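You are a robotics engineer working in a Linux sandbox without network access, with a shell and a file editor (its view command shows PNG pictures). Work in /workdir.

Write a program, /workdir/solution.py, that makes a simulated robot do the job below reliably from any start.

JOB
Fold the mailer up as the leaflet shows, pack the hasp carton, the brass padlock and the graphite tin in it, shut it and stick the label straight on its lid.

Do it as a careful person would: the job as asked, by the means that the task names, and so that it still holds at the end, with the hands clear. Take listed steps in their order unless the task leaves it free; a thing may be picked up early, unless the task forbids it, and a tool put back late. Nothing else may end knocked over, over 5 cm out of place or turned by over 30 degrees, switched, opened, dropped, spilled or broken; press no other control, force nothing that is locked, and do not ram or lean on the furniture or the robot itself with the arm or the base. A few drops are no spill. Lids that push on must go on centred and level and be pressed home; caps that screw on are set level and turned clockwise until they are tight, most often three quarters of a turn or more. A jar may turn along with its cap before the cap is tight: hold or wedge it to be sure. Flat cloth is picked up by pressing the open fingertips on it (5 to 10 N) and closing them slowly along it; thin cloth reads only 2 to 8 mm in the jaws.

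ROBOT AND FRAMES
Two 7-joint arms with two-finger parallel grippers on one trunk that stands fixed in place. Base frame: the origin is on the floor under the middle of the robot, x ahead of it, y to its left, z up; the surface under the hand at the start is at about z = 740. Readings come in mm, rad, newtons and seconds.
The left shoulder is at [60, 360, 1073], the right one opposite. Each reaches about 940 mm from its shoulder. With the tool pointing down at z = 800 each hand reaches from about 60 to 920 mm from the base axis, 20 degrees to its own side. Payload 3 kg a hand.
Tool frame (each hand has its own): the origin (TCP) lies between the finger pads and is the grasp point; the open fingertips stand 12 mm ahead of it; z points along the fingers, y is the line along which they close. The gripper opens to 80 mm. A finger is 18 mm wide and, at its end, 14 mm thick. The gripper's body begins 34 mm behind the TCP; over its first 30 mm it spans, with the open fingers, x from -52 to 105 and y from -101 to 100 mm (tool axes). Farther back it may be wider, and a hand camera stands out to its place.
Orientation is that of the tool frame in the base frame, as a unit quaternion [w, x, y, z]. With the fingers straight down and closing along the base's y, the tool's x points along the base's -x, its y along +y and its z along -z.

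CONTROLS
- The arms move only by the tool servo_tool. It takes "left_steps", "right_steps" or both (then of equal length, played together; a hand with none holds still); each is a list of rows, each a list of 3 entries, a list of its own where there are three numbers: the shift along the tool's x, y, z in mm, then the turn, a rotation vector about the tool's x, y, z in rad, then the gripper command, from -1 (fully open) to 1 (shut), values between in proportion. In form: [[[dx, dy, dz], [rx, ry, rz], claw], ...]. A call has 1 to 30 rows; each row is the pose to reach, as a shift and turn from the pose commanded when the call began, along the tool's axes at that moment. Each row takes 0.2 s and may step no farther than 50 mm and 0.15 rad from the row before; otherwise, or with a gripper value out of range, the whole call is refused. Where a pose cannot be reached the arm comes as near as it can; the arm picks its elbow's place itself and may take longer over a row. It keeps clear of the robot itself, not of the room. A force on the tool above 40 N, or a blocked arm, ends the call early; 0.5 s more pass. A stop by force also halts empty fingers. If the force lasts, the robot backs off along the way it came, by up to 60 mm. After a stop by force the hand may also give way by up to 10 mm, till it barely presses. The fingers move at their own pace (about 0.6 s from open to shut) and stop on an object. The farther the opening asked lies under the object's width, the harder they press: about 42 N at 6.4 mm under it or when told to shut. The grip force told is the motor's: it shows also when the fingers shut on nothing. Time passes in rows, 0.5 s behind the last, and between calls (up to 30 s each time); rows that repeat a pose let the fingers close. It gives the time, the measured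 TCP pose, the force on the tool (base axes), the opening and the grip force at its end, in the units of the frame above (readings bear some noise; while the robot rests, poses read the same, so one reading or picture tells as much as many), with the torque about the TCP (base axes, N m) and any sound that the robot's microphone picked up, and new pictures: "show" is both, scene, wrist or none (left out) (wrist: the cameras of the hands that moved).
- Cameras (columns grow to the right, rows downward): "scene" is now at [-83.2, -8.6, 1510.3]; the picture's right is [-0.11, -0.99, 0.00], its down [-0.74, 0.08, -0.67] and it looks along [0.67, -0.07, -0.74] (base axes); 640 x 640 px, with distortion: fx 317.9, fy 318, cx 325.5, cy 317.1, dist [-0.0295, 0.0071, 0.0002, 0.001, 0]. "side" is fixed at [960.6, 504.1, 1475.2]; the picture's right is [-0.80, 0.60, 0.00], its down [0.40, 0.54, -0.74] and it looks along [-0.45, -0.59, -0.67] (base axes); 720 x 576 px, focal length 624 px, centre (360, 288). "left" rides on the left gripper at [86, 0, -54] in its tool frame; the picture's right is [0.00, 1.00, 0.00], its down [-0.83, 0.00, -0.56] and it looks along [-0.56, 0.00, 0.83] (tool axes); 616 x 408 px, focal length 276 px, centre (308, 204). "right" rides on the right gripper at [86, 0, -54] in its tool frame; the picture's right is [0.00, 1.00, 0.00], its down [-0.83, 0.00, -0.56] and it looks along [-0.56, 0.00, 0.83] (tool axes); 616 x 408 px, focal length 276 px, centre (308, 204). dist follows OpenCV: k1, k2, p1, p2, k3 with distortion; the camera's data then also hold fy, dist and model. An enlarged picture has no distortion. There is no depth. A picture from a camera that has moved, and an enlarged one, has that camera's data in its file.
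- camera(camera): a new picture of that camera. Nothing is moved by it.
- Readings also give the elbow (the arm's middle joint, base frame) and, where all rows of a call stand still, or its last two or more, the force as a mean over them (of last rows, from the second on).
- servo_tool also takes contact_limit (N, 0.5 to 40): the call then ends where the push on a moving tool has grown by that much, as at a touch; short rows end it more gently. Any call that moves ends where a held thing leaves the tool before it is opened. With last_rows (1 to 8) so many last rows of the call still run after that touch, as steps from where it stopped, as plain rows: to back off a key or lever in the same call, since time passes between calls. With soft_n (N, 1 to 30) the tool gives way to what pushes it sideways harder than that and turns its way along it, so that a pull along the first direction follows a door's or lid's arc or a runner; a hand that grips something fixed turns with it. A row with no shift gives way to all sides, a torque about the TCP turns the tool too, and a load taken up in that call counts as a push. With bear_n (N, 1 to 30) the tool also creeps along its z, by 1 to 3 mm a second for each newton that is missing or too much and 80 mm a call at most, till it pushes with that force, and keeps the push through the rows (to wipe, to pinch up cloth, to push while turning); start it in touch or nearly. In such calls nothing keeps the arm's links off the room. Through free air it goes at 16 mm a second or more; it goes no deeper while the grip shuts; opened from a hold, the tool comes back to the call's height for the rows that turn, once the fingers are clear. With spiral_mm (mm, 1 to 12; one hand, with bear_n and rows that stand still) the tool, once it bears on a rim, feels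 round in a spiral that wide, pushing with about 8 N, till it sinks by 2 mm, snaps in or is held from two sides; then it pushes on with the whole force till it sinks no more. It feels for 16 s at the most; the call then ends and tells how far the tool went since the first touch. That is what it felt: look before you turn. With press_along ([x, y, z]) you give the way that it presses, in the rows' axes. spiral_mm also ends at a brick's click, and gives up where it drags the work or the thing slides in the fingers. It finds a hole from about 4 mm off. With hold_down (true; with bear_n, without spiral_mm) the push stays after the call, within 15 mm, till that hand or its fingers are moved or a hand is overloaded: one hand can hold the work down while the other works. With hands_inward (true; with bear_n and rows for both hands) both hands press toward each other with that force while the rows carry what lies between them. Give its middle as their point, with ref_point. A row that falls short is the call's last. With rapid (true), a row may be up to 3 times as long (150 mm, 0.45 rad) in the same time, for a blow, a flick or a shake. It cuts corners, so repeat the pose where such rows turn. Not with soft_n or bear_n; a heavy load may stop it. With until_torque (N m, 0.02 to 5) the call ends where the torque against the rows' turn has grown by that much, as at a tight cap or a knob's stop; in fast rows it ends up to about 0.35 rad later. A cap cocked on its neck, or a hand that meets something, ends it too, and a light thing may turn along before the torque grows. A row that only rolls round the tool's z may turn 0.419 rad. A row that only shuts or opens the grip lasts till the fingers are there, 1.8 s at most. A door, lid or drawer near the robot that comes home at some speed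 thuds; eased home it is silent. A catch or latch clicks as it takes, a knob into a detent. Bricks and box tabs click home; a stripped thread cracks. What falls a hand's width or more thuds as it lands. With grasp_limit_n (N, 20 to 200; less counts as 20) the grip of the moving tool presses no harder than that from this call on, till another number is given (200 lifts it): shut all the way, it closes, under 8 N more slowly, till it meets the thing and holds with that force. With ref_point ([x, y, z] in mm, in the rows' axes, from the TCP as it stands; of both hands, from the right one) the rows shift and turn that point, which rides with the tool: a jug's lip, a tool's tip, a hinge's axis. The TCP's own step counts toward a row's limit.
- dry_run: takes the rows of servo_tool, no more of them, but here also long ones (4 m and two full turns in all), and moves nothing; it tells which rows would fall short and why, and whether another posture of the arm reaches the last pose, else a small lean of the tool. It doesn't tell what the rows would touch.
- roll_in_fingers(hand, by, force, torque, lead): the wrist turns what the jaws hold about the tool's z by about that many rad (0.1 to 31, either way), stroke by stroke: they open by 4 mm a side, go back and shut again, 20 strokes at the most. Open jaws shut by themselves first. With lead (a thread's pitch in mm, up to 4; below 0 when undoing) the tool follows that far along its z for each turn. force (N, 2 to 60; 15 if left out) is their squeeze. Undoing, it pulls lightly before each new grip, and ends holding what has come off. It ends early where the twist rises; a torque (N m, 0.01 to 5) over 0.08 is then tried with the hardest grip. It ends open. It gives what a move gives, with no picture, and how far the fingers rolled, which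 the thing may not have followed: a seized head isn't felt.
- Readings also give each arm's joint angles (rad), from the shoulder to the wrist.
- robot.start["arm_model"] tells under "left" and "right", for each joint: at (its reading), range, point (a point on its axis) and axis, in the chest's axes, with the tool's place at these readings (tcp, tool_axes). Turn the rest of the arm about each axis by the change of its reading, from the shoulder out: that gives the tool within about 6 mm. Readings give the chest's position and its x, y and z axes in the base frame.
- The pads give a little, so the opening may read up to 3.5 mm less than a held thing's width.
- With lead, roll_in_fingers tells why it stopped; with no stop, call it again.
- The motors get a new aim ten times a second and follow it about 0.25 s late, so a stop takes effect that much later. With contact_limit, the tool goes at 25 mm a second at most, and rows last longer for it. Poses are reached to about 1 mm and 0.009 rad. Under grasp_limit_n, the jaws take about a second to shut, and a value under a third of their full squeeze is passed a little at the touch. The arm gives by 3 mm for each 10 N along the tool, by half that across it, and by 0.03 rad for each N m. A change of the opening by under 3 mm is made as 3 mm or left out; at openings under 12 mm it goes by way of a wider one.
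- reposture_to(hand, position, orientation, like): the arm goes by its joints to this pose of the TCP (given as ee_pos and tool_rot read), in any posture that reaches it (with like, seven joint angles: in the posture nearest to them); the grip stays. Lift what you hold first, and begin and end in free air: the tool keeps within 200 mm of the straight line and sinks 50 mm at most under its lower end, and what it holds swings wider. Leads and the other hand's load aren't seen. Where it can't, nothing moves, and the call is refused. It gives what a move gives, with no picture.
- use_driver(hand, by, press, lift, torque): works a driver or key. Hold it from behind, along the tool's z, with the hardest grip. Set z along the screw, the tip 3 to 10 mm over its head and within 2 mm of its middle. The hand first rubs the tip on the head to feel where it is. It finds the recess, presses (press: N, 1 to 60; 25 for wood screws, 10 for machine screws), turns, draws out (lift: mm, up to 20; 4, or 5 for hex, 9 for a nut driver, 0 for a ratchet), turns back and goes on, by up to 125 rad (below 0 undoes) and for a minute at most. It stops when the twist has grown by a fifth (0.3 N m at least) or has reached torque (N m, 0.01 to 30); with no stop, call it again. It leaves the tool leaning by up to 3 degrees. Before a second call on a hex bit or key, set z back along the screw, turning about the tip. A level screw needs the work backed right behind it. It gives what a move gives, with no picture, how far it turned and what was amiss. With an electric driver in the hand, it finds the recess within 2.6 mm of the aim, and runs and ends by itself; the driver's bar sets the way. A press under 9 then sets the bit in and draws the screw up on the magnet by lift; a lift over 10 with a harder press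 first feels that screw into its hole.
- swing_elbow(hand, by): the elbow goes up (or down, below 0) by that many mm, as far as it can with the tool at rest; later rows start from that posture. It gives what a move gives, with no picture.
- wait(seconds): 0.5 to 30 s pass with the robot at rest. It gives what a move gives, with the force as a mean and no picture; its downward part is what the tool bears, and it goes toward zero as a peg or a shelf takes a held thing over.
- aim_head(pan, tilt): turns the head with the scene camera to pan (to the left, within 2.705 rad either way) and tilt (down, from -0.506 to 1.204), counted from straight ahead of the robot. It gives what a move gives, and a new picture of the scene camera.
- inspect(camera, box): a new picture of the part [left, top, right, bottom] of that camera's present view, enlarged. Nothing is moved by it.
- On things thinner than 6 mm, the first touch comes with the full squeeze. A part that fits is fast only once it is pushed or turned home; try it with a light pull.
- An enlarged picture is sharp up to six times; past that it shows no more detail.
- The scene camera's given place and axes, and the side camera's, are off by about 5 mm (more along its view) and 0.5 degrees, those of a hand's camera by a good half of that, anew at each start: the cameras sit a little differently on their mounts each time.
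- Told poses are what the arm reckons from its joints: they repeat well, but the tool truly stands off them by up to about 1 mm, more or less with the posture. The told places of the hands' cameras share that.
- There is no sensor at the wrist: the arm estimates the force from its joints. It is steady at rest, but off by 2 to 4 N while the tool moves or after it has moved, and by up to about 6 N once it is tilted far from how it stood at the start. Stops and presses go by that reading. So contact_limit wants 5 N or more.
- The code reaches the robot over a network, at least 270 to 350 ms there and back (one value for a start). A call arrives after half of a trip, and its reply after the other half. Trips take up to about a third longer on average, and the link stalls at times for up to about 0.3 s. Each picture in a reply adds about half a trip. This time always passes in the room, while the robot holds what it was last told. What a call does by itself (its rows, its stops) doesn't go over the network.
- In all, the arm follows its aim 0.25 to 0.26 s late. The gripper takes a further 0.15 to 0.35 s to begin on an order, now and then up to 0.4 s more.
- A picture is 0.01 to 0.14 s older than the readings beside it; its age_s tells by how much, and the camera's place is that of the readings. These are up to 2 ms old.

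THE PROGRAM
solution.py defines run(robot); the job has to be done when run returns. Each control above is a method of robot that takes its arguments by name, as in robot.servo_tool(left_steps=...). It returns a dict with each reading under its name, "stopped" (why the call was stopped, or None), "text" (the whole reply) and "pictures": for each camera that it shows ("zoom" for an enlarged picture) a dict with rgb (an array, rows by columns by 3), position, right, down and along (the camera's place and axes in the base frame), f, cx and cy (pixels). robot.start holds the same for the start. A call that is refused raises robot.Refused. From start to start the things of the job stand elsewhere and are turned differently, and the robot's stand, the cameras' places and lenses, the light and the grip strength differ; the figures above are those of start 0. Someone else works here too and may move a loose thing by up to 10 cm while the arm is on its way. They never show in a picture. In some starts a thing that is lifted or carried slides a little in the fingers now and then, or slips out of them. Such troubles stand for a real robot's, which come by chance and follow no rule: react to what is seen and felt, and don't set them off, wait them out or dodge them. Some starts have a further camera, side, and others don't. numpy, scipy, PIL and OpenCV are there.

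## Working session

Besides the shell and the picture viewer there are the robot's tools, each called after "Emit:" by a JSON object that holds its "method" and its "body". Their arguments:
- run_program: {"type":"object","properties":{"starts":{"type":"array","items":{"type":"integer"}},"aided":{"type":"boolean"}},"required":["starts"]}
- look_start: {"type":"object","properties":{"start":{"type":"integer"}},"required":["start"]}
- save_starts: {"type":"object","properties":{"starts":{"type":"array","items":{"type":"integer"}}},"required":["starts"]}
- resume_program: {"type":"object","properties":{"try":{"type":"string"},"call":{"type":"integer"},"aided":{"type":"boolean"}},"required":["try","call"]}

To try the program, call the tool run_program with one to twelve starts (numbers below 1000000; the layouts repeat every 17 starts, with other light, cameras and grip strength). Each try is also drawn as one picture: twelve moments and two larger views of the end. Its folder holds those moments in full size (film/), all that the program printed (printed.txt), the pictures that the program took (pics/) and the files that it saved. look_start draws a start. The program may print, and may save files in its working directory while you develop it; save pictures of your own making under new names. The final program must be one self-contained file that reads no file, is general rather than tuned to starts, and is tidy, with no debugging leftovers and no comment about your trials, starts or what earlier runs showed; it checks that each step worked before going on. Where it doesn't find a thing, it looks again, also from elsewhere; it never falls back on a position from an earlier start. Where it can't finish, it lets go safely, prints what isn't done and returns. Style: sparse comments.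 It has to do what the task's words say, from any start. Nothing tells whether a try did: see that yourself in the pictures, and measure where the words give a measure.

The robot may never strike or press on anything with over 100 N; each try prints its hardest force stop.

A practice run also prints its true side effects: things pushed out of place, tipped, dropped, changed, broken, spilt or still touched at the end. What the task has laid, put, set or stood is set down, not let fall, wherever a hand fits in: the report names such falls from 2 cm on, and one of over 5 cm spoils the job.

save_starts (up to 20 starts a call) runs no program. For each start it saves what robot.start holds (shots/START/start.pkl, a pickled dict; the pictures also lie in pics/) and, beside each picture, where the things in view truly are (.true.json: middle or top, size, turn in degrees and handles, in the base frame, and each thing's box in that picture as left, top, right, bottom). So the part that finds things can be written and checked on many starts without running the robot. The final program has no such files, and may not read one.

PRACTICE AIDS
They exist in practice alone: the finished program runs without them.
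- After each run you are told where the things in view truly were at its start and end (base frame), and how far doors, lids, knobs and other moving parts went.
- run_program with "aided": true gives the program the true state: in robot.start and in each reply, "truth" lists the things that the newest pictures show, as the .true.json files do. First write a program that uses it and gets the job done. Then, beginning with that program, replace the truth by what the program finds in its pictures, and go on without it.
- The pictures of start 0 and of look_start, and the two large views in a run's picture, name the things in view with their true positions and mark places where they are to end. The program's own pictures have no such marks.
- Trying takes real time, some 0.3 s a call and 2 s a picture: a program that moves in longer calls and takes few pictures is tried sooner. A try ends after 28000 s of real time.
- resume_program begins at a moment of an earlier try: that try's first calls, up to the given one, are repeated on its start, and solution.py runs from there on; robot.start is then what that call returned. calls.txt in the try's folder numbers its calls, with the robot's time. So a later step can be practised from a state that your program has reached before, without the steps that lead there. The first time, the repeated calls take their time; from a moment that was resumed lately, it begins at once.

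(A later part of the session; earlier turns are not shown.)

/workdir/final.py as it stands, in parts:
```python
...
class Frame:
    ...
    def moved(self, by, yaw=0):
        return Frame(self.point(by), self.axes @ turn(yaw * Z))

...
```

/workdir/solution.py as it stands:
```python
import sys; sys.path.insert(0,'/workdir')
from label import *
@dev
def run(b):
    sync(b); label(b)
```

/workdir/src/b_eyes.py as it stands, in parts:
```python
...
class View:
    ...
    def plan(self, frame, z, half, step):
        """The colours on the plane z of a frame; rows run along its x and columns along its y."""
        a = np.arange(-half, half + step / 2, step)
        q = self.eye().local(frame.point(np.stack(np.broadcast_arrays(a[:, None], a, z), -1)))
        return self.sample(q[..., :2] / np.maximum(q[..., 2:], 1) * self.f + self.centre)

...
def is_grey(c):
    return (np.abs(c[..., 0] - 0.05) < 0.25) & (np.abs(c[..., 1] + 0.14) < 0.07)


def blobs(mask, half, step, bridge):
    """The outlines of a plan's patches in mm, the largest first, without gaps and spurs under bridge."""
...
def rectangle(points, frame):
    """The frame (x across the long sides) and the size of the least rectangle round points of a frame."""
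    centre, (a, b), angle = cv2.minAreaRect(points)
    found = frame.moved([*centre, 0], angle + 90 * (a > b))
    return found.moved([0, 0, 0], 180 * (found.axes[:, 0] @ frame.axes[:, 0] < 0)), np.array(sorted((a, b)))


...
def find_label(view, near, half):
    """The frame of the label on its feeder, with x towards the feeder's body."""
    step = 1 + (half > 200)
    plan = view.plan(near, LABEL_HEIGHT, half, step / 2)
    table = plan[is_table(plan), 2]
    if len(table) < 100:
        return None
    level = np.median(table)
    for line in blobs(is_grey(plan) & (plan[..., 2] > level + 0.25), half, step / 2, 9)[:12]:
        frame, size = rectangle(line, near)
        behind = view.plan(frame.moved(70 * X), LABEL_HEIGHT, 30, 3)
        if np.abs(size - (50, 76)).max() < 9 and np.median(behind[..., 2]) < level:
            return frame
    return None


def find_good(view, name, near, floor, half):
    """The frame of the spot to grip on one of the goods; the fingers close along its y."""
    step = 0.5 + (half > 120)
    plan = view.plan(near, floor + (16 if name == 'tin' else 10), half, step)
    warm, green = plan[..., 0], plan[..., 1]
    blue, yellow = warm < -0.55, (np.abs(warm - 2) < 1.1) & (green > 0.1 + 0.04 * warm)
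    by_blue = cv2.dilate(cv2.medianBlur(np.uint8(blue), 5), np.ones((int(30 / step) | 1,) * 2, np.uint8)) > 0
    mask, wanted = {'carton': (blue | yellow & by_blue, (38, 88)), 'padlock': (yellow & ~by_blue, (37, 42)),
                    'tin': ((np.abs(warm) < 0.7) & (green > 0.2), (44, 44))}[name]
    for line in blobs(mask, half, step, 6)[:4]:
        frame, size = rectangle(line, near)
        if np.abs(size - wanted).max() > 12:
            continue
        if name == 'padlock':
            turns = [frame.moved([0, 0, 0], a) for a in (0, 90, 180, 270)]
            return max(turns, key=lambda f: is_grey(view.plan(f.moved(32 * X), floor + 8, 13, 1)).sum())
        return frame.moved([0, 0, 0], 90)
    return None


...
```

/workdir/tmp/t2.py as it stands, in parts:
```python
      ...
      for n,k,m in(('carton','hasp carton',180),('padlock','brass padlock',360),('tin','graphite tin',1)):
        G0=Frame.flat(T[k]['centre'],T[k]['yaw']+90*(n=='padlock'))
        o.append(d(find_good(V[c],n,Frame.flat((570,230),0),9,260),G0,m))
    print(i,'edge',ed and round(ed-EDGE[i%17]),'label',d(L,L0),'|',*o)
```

View /workdir/tmp/a.png

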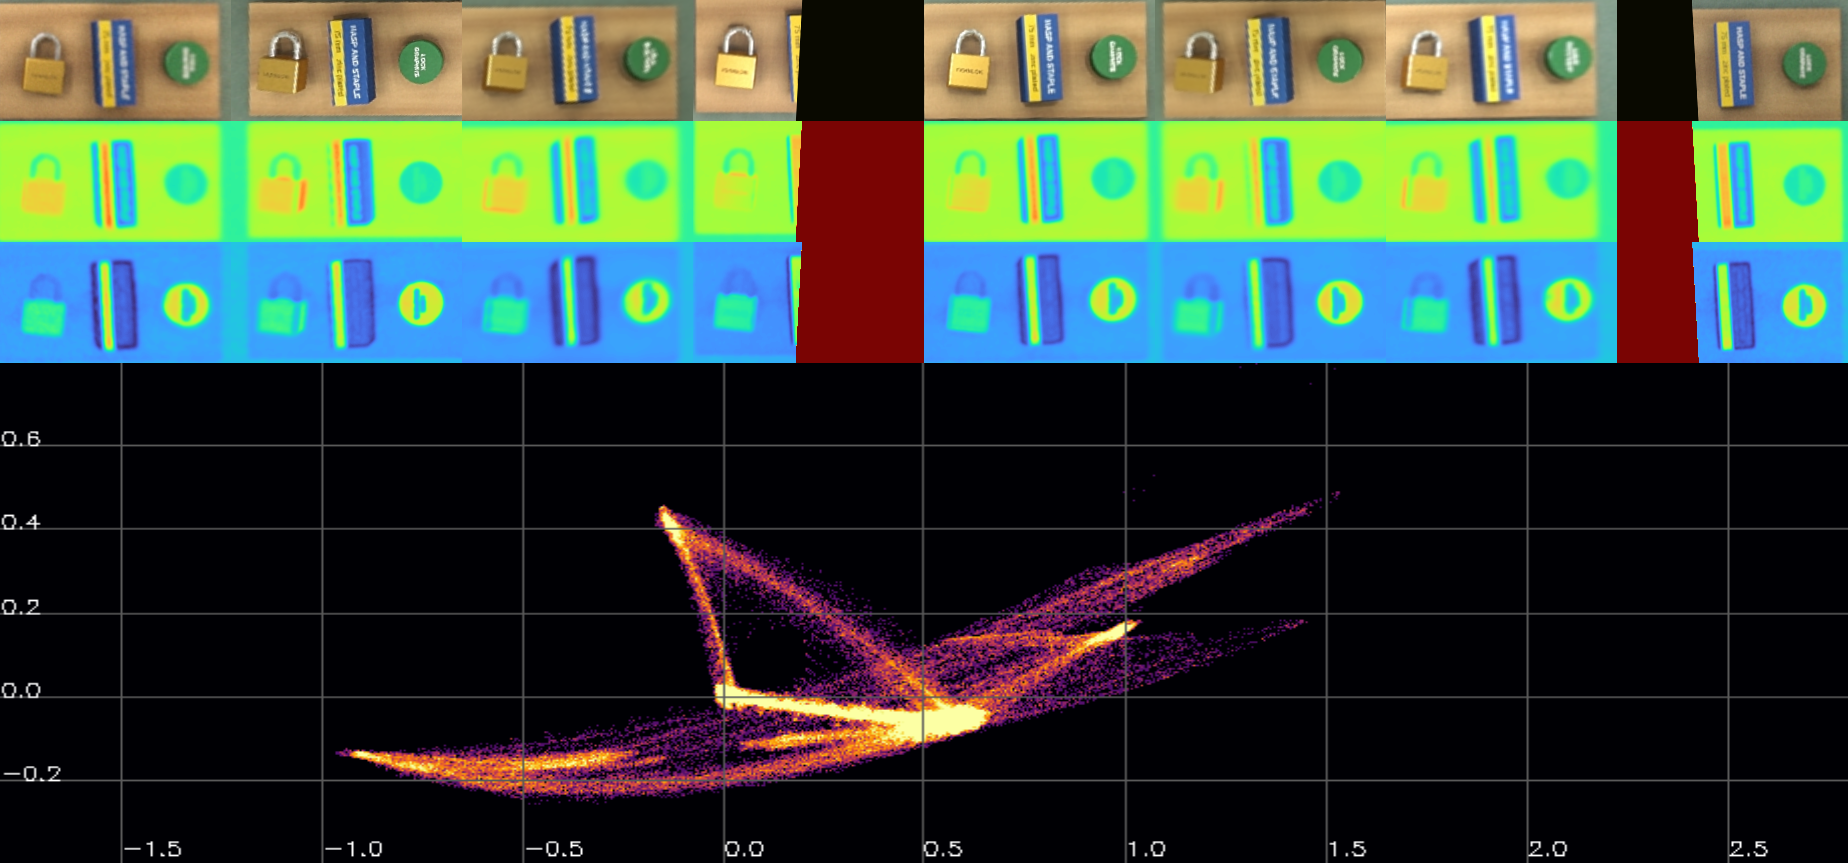

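```bash
cd /workdir; python3 - <<'E'
s=open('src/b_eyes.py').read()
a=s.index("    blue, yellow = warm"); b=s.index("        frame, size = rectangle(line, near)\n        if np.abs(size - wanted)")
s=s[:a]+'''    blue, yellow = (warm < -0.2) & (green < 0), (np.abs(warm - 1.2) < 0.75) & (green > 0.05)
    by_blue = cv2.distanceTransform(cv2.medianBlur(np.uint8(~blue), 5), cv2.DIST_L2, 3) < 17 / step
    mask, wanted = {'carton': (blue | yellow & by_blue, (42, 90)), 'padlock': (yellow & ~by_blue, (40, 44)),
                    'tin': ((warm < 0.3) & (green > 0.15), (45, 49))}[name]
    for line in blobs(mask, half, step, 8)[:6]:
'''+s[b:]
s=s.replace("floor + (16 if name == 'tin' else 10)","floor + 9").replace("size - wanted).max() > 12","size - wanted).max() > 13")
s=s.replace("return max(turns, key=lambda f: is_grey(view.plan(f.moved(32 * X), floor + 8, 13, 1)).sum())",
"return max(turns, key=lambda f: shine(view.plan(f.moved(32 * X), floor + 8, 13, 1)))")
s=s.replace('''def find_good(''','''def shine(c):
    """How much of a patch is bare steel."""
    return ((np.abs(c[..., 0] - 0.15) < 0.25) & (c[..., 1] < -0.06)).sum()


def find_good(''')
open('src/b_eyes.py','w').write(s)
E
./build; sed -i "s/G0=Frame.flat(T\[k\]\['centre'\],T\[k\]\['yaw'\]+90\*(n=='padlock'))/G0=Frame.flat(T[k]['centre'],T[k]['yaw']+90*(n=='padlock')).moved(-14*X*(n=='padlock'))/; s/,'edge',ed and round(ed-EDGE\[i%17\]),'label',d(L,L0),'|'//" tmp/t2.py; python3 tmp/t2.py | sed 's/  */ /g'
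```

```text
0 [0.2 0.2] 2 [-0.8 -0. ] 3 [-0.6 3.8] -0 [2.9 0.7] 0 [-2.3 -0.1] 3 None
1 None [-2.5 2.2] 1 [1.6 0.5] -0 [ 4.8 -2.2] 1 [-3.7 1.1] 1 [ 4.4 -1.9] 0
2 [ 1.9 -0.8] -0 [-1.7 -1.5] -2 [ 3.6 -2.5] 0 [1.3 0.5] 0 [-1. -0.6] -1 [ 1.3 -2.2] -0
3 [-2.5 -0. ] -1 [0.9 1. ] -3 [-2.6 3.2] -0 [0.9 1.4] -0 None [0.8 1.2] 0
4 None [ 1.8 -1.2] -1 [-3.6 4.7] -0 [-0.7 2.9] -1 [ 2.8 -2.3] -0 [-1.7 4.5] 0
5 [ 1.4 -1.9] -4 [-5.3 2.8] 5 [2.5 0.5] 0 [ 4.7 -2.2] -0 [-4.6 1. ] 0 [3.6 0.1] 0
6 [ 1.6 -1.2] 3 [-2.1 2.2] -1 None [ 1. -1.5] 1 [-2.8 0.5] -1 [1.6 1.9] 0
7 [-0.4 1.9] -1 [-1. -2.3] -28 [0.5 0.4] -0 [-2.6 0.9] 0 [2.6 0.4] 1 None
8 [-1.8 -1.2] -2 [-0.1 2.3] 7 [-2. 0.2] 0 [ 1. -2.4] -0 [-0.5 1.3] -1 [ 0.3 -0.5] 0
9 None [ 1.3 -0. ] 2 [-2.7 4.6] 0 [-1. 1.5] -0 [ 1. -0.9] -0 [-0.6 3.5] -0
10 None [-2.5 -2.1] -1 [-0.7 5.6] -0 [0.6 3. ] 0 [-1.8 -3.8] -1 [0.5 4.4] -0
11 [-3.9 -2.4] 1 [1. 4.1] 0 [-4.3 0.2] 0 [-2. -1.3] 0 None [-1.9 -1. ] 0
12 [ 0.3 -1.7] -1 [-0.8 0.5] 3 [ 0.8 -3.8] -0 None [-0.2 2.8] 3 None
13 None [-1.7 3.9] 4 [-1.4 0.8] -0 [-0.1 -3.1] 0 [-1.1 2. ] -1 [ 1.1 -1.1] 0
14 None [-2.6 -0.1] -1 [1. 3.1] 0 [1.7 0.5] 1 [-2.9 -3. ] -1 [1.8 3.1] 0
15 None [-2.1 -2. ] -1 [ 3.2 -2.6] -0 [2.3 0.3] 2 [-3.1 -0.1] 2 [ 2.2 -2.5] -0
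16 None [-0. 3.6] 2 [-1.4 0.4] -0 [ 1.2 -3.2] 0 [0.5 2.7] -1 [-0.5 -3.2] 0
100 [3.6 0.1] 0 [-2.3 -2. ] 0 [ 4.4 -2. ] -0 [2.4 0.4] 1 [-2.8 5.4] 2 [ 2.9 -1.9] -0
101 None [-1.2 3.6] 1 [0.2 0.7] -0 [ 1.6 -3.7] 0 [-2.5 2.8] 1 [ 1.9 -1.4] 0
102 [-0. 4.6] 3 [-1.6 2.2] 3 None [ 4. -1.4] 0 [-2.4 2.1] 3 [ 3. -0.9] 0
103 None [0.4 2.2] 3 [-3.3 0.5] 0 [-0.4 -3. ] 1 [ 0.2 -1.5] -1 [-1.7 -0.1] 0
104 [2.5 2.8] 0 [-2.1 -3.6] -2 [4.3 0.2] -0 [-1. 3.1] 0 [ 0.2 -2.3] 2 None
105 [-0.6 3.5] -0 [-0.8 4.5] -2 [-1.7 0.3] 0 [ 2.4 -2.6] -0 None [ 2. -0.9] -0
106 [-3.6 -2. ] -4 [1.4 3.9] 5 [-2.8 1.4] -0 [-0.9 -1.1] -1 [1.6 1.6] -1 [-1. 1.5] 0
107 [-1.8 4. ] -1 [1.9 3.7] 1 [-3.5 -0.2] 0 [-1.3 -1.5] -1 [1.8 2.1] -1 [-1.3 -1. ] 0
108 None [-1. -0.2] 4 None [2.7 0.7] -1 [-2.8 -0.8] -1 [2.3 2. ] 0
109 [2.9 1.1] -2 [-0.3 -2.1] -11 [ 2. -0.8] -0 [0.7 1.1] -0 [ 0.1 -0. ] 0 [-0.2 -0.7] -0
110 None [-3.9 2.6] 7 [2.5 1. ] 0 [ 3.1 -2.1] 0 [-3.1 1. ] -0 [ 2.5 -0.5] 0
111 [-1.5 9.2] -0 [ 0.7 -1.2] 0 [-2.1 6.1] -0 [0.8 4.8] -0 None [0.3 4. ] -0
112 None [0.1 0.8] -3 [-2.8 2.5] -0 [-2.3 0.1] 0 [ 0.5 -0.3] -1 [-1.3 3. ] -0
113 None [1. 0.4] 2 [-3.2 3.4] 0 [-1.7 2.2] -0 [ 1.6 -3. ] -5 [-2.4 3.5] 0
114 None [-2.2 -1.1] 3 [ 2.3 -3.1] -0 [ 3. -3.4] -4 [-3.1 1.9] 3 None
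115 [-1. 5.5] -1 [0.6 1.3] 2 [-3.7 2.4] -0 [-1. -0.6] 0 [0.5 0. ] -1 [-1.6 0.8] -0
116 [-2.8 2.2] 1 [-1.2 5.4] -4 [-1.8 0.5] -0 None None [ 1. -1.] -0
```

```bash
cd /workdir; ./lg 049 | cut -c1-200 | grep -v "^  swing" | head -24; cat runs/046*/solution.py; cat runs/042*/solution.py | tail -12; cat runs/040*16/solution.py | tail -8
```

```text
[2] start [498, -85, 742] -90 0 BW=89 FW=90 LBE=90 LFE=90 LIW=99 LOW=90 LWT=80 L=-19 ROW=90 RWT=89 FL [ 2.3 0.8 -0.9] FR [ 0.5 -0.4 0.3] w 24.4 2.6
 stopped: stopped in row 5 (left hand): the force on the tool changed by as much as was asked; the commanded pose now li
[4] palm [498, -85, 742] -90 0 BW=89 FW=90 LBE=90 LFE=90 LIW=93 LOW=90 LWT=86 L=-19 ROW=90 RWT=89 FL [0.2 0.6 0.7] FR [-0.1 -0.1 -0.4] w 13.5 2.6 t269
[ 0.9 88.4 27.5]
[6] open [498, -84, 742] -90 0 BW=89 FW=90 LBE=90 LFE=90 LIW=93 LOW=90 LWT=86 L=-19 ROW=90 RWT=89 FL [ 1. 1.1 -0.3] FR [-0.8 -0.5 -0.8] w 30.4 2.6 t272
 swing left margin 0.26 like [0.08, 0.58, 0.5, 1.5, 0.21, 1.23, -1.07] got [0.089, 0.581, 0.487, 1.497, 0.218, 1.225, -1.079] off [ 0.3 -0.3 -0.7] 2.4s 
[10] flap held [498, -85, 742] -90 0 BW=89 FW=90 LFE=90 LIW=93 LWT=86 L=-18 ROW=90 RWT=89 TF=-1 FL [ 1.4 -0.8 0.1] FR [ 0.4 -0.1 0.1] w 2.6 2.6 t281
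[12] peak [498, -84, 742] -90 0 L=-56 TF=98 FL [0.9 0.7 3.5] FR [-1.6 0.5 0.6] w 2.6 2.6
[13] back [498, -84, 742] -90 0 BW=90 FW=90 LFE=90 LIW=93 LWT=86 L=-34 ROW=90 RWT=89 TF=53 FL [2. 1.7 1.7] FR [-1.9 -1.6 -0.4] w 2.6 2.6 t286
[16] let go [498, -85, 742] -90 0 L=-27 TF=50 FL [-0.7 -0.5 1. ] FR [-1.8 1. -0.2] w 39.9 2.6
MARK creased 16
[20] tray [498, -85, 741] -90 0 LBE=90 LFE=90 LIW=93 LOW=90 LWT=86 L=-27 ROW=90 RWT=89 TF=50 FL [2.1 0.5 0.8] FR [ 1.2 0.2 -1.4] w 39.9 29.7
[22] via [498, -85, 741] -90 0 FL [-0.2 -0.2 -0.2] FR [ 0. 0.4 -0.2] w 51.8 29.7
hasp carton 35.6 16.7
35.6
[27] put [498, -85, 741] -90 0 BW=90 FW=90 LBE=90 LFE=90 LIW=93 LOW=90 LWT=86 L=-27 RIW=90 ROW=90 RWT=89 FL [ 1.5 0.7 -0.8] FR [-1.2 -0.3 -0.7] w 35.6 29.7 t311
35.6
[30] left it [498, -85, 741] -90 0 FL [ 1.4 -0.5 -0.6] FR [-1. -0.6 -0.3] w 40.6 29.7
[ 3. -48. 11.] 1 0
[32] via [498, -85, 741] -90 0 FL [ 1. 0.4 -1.3] FR [-1.9 -0.4 0.4] w 56.4 29.7
brass padlock 39.6 43
39.6
[37] put [498, -85, 741] -90 0 BW=90 FW=90 LBE=90 LFE=90 LIW=93 LOW=90 LWT=86 L=-27 RIW=90 ROW=90 FL [ 0.7 2.6 -1.6] FR [ 0. 0.2 -0.6] w 39.6 29.7 t328
39.6
import sys; sys.path.insert(0,'/workdir')
from stages import *
@dev
def run(b):
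    sync(b); F=Frame([501,-84],0); hv=72
    side2(b,F,-1,hv); relax(b,F); F=tframe(b); clamp0(b,F,hv); F=tframe(b)
    b.move(left=[press(F,z,g,u) for z,g,u in((59,80,3),(57.5,72,2),(56,63,1),(54.5,54,0),(53,50,0)) for i in(0,1,2)],step=4); look(b,'clamp',('side',)); F=tframe(b)
    b.move(right=[chain(F,-1,*k) for k in RAISE],step=15); state(b,'raised')
    roof2(b,F,-1); lock3(b,F,-1); mark(b,'lock')
    if b.T[f"mailer right inner wall"]["now"]<85: return
    F=tframe(b); b.move(right=[tent(F,-1,105,80,30,0),grip(F,-72,40,0,50,s=-1),grip(F,-72,40,s=-1)]); b.move(right=[grip(F,-72,0,s=-1)]); state(b,'held')
    b.move(left=[press(F,80,50),press(F,100,50,0,50),press(F,220,50,0,120)])
    swing(b,'left',[chain(rolled(F,26),1,40,190,40),chain(rolled(F,26),1,-9,116,60),tent(F,1,95.5,24,10,0)])
    F=lift(b,1,-72); side2(b,F,1,72); roof2(b,F,1); lock3(b,F,1); mark(b,'lockL')
    b.move(right=[grip(F,-72,30,s=-1)]*2); b.move(right=[grip(F,-72,30,0,50,s=-1),grip(F,-250,30,0,150,s=-1)],left=[tent(F,1,105,90,30,0),tent(F,1,200,200,30,0)]); state(b,'tray'); mark(b,'tray')
    b.zoom('scene',F.p([0,0,30]),130,'t2')
    if b.T[f"mailer left inner wall"]["now"]<85: return
    pack(b,tframe(b)); mark(b,'packed'); b.move(left=[tent(F,1,200,200,30,0)]); b.zoom('scene',F.p([0,0,30]),130,'t3')
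@dev
def run(b):
    sync(b); F=Frame([501,-84],0); hv=72; print(F.inv(b.pose('left')[0]))
    side(b,F,-1,hv); relax(b,F); F=tframe(b); clamp0(b,F,hv); F=tframe(b); clamp2(b,F); mark(b,'clamp'); F=tframe(b)
    b.move(right=[chain(F,-1,*k) for k in RAISE[:4]]); state(b,'raise'); b.move(right=[chain(F,-1,*k) for k in RAISE[4:]],step=10); state(b,'raised')
    roof(b,F,-1); lock2(b,F,-1); mark(b,'lock'); b.zoom('scene',F.p([0,-40,30]),110,'t1')
    if b.T['mailer right wall top']['now']<80: return
    F=tframe(b); leftside(b,F); mark(b,'outerL'); roof(b,F,1); lock2(b,F,1); mark(b,'lockL')
    b.move(right=[tent(F,-1,100,24,30,0)]*2); b.move(right=[tent(F,-1,100,90,30,0),tent(F,-1,200,200,30,0)],left=[tent(F,1,100,90,30,0),tent(F,1,200,200,30,0)]); state(b,'tray'); mark(b,'tray')
    b.zoom('scene',F.p([0,0,30]),130,'t2')
    if b.T['mailer left wall top']['now']<80: return
    pack(b,tframe(b)); mark(b,'packed'); b.move(left=[tent(F,1,200,200,30,0)]); b.zoom('scene',F.p([0,0,30]),130,'t3')
    F=tframe(b); hv=F.inv(b.pose('left')[0])[1]; ears(b,F,-1,80,hv); mark(b,'earsR'); side(b,F,-1,hv); roof(b,F,-1); mark(b,'roof')
    F=tframe(b); clamp0(b,F,hv); mark(b,'over'); clamp(b,F); mark(b,'clamp'); b.zoom('scene',F.p([0,0,30]),130,'t0'); lock(b,F,-1); mark(b,'lock'); b.zoom('scene',F.p([0,-40,30]),110,'t1')
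    if b.T['mailer right wall top']['now']<80: return
    F=tframe(b); leftside(b,F); mark(b,'outerL'); roof(b,F,1); lock(b,F,1); mark(b,'lockL')
    b.move(right=[tent(F,-1,100,24,30,0)]*2); b.move(right=[tent(F,-1,100,90,30,0),tent(F,-1,200,200,30,0)],left=[tent(F,1,100,90,30,0),tent(F,1,200,200,30,0)]); state(b,'tray'); mark(b,'tray')
    b.zoom('scene',F.p([0,0,30]),130,'t2')
    if b.T['mailer left wall top']['now']<80: return
    pack(b,tframe(b)); mark(b,'packed'); b.move(left=[tent(F,1,200,200,30,0)]); b.zoom('scene',F.p([0,0,30]),130,'t3')
```

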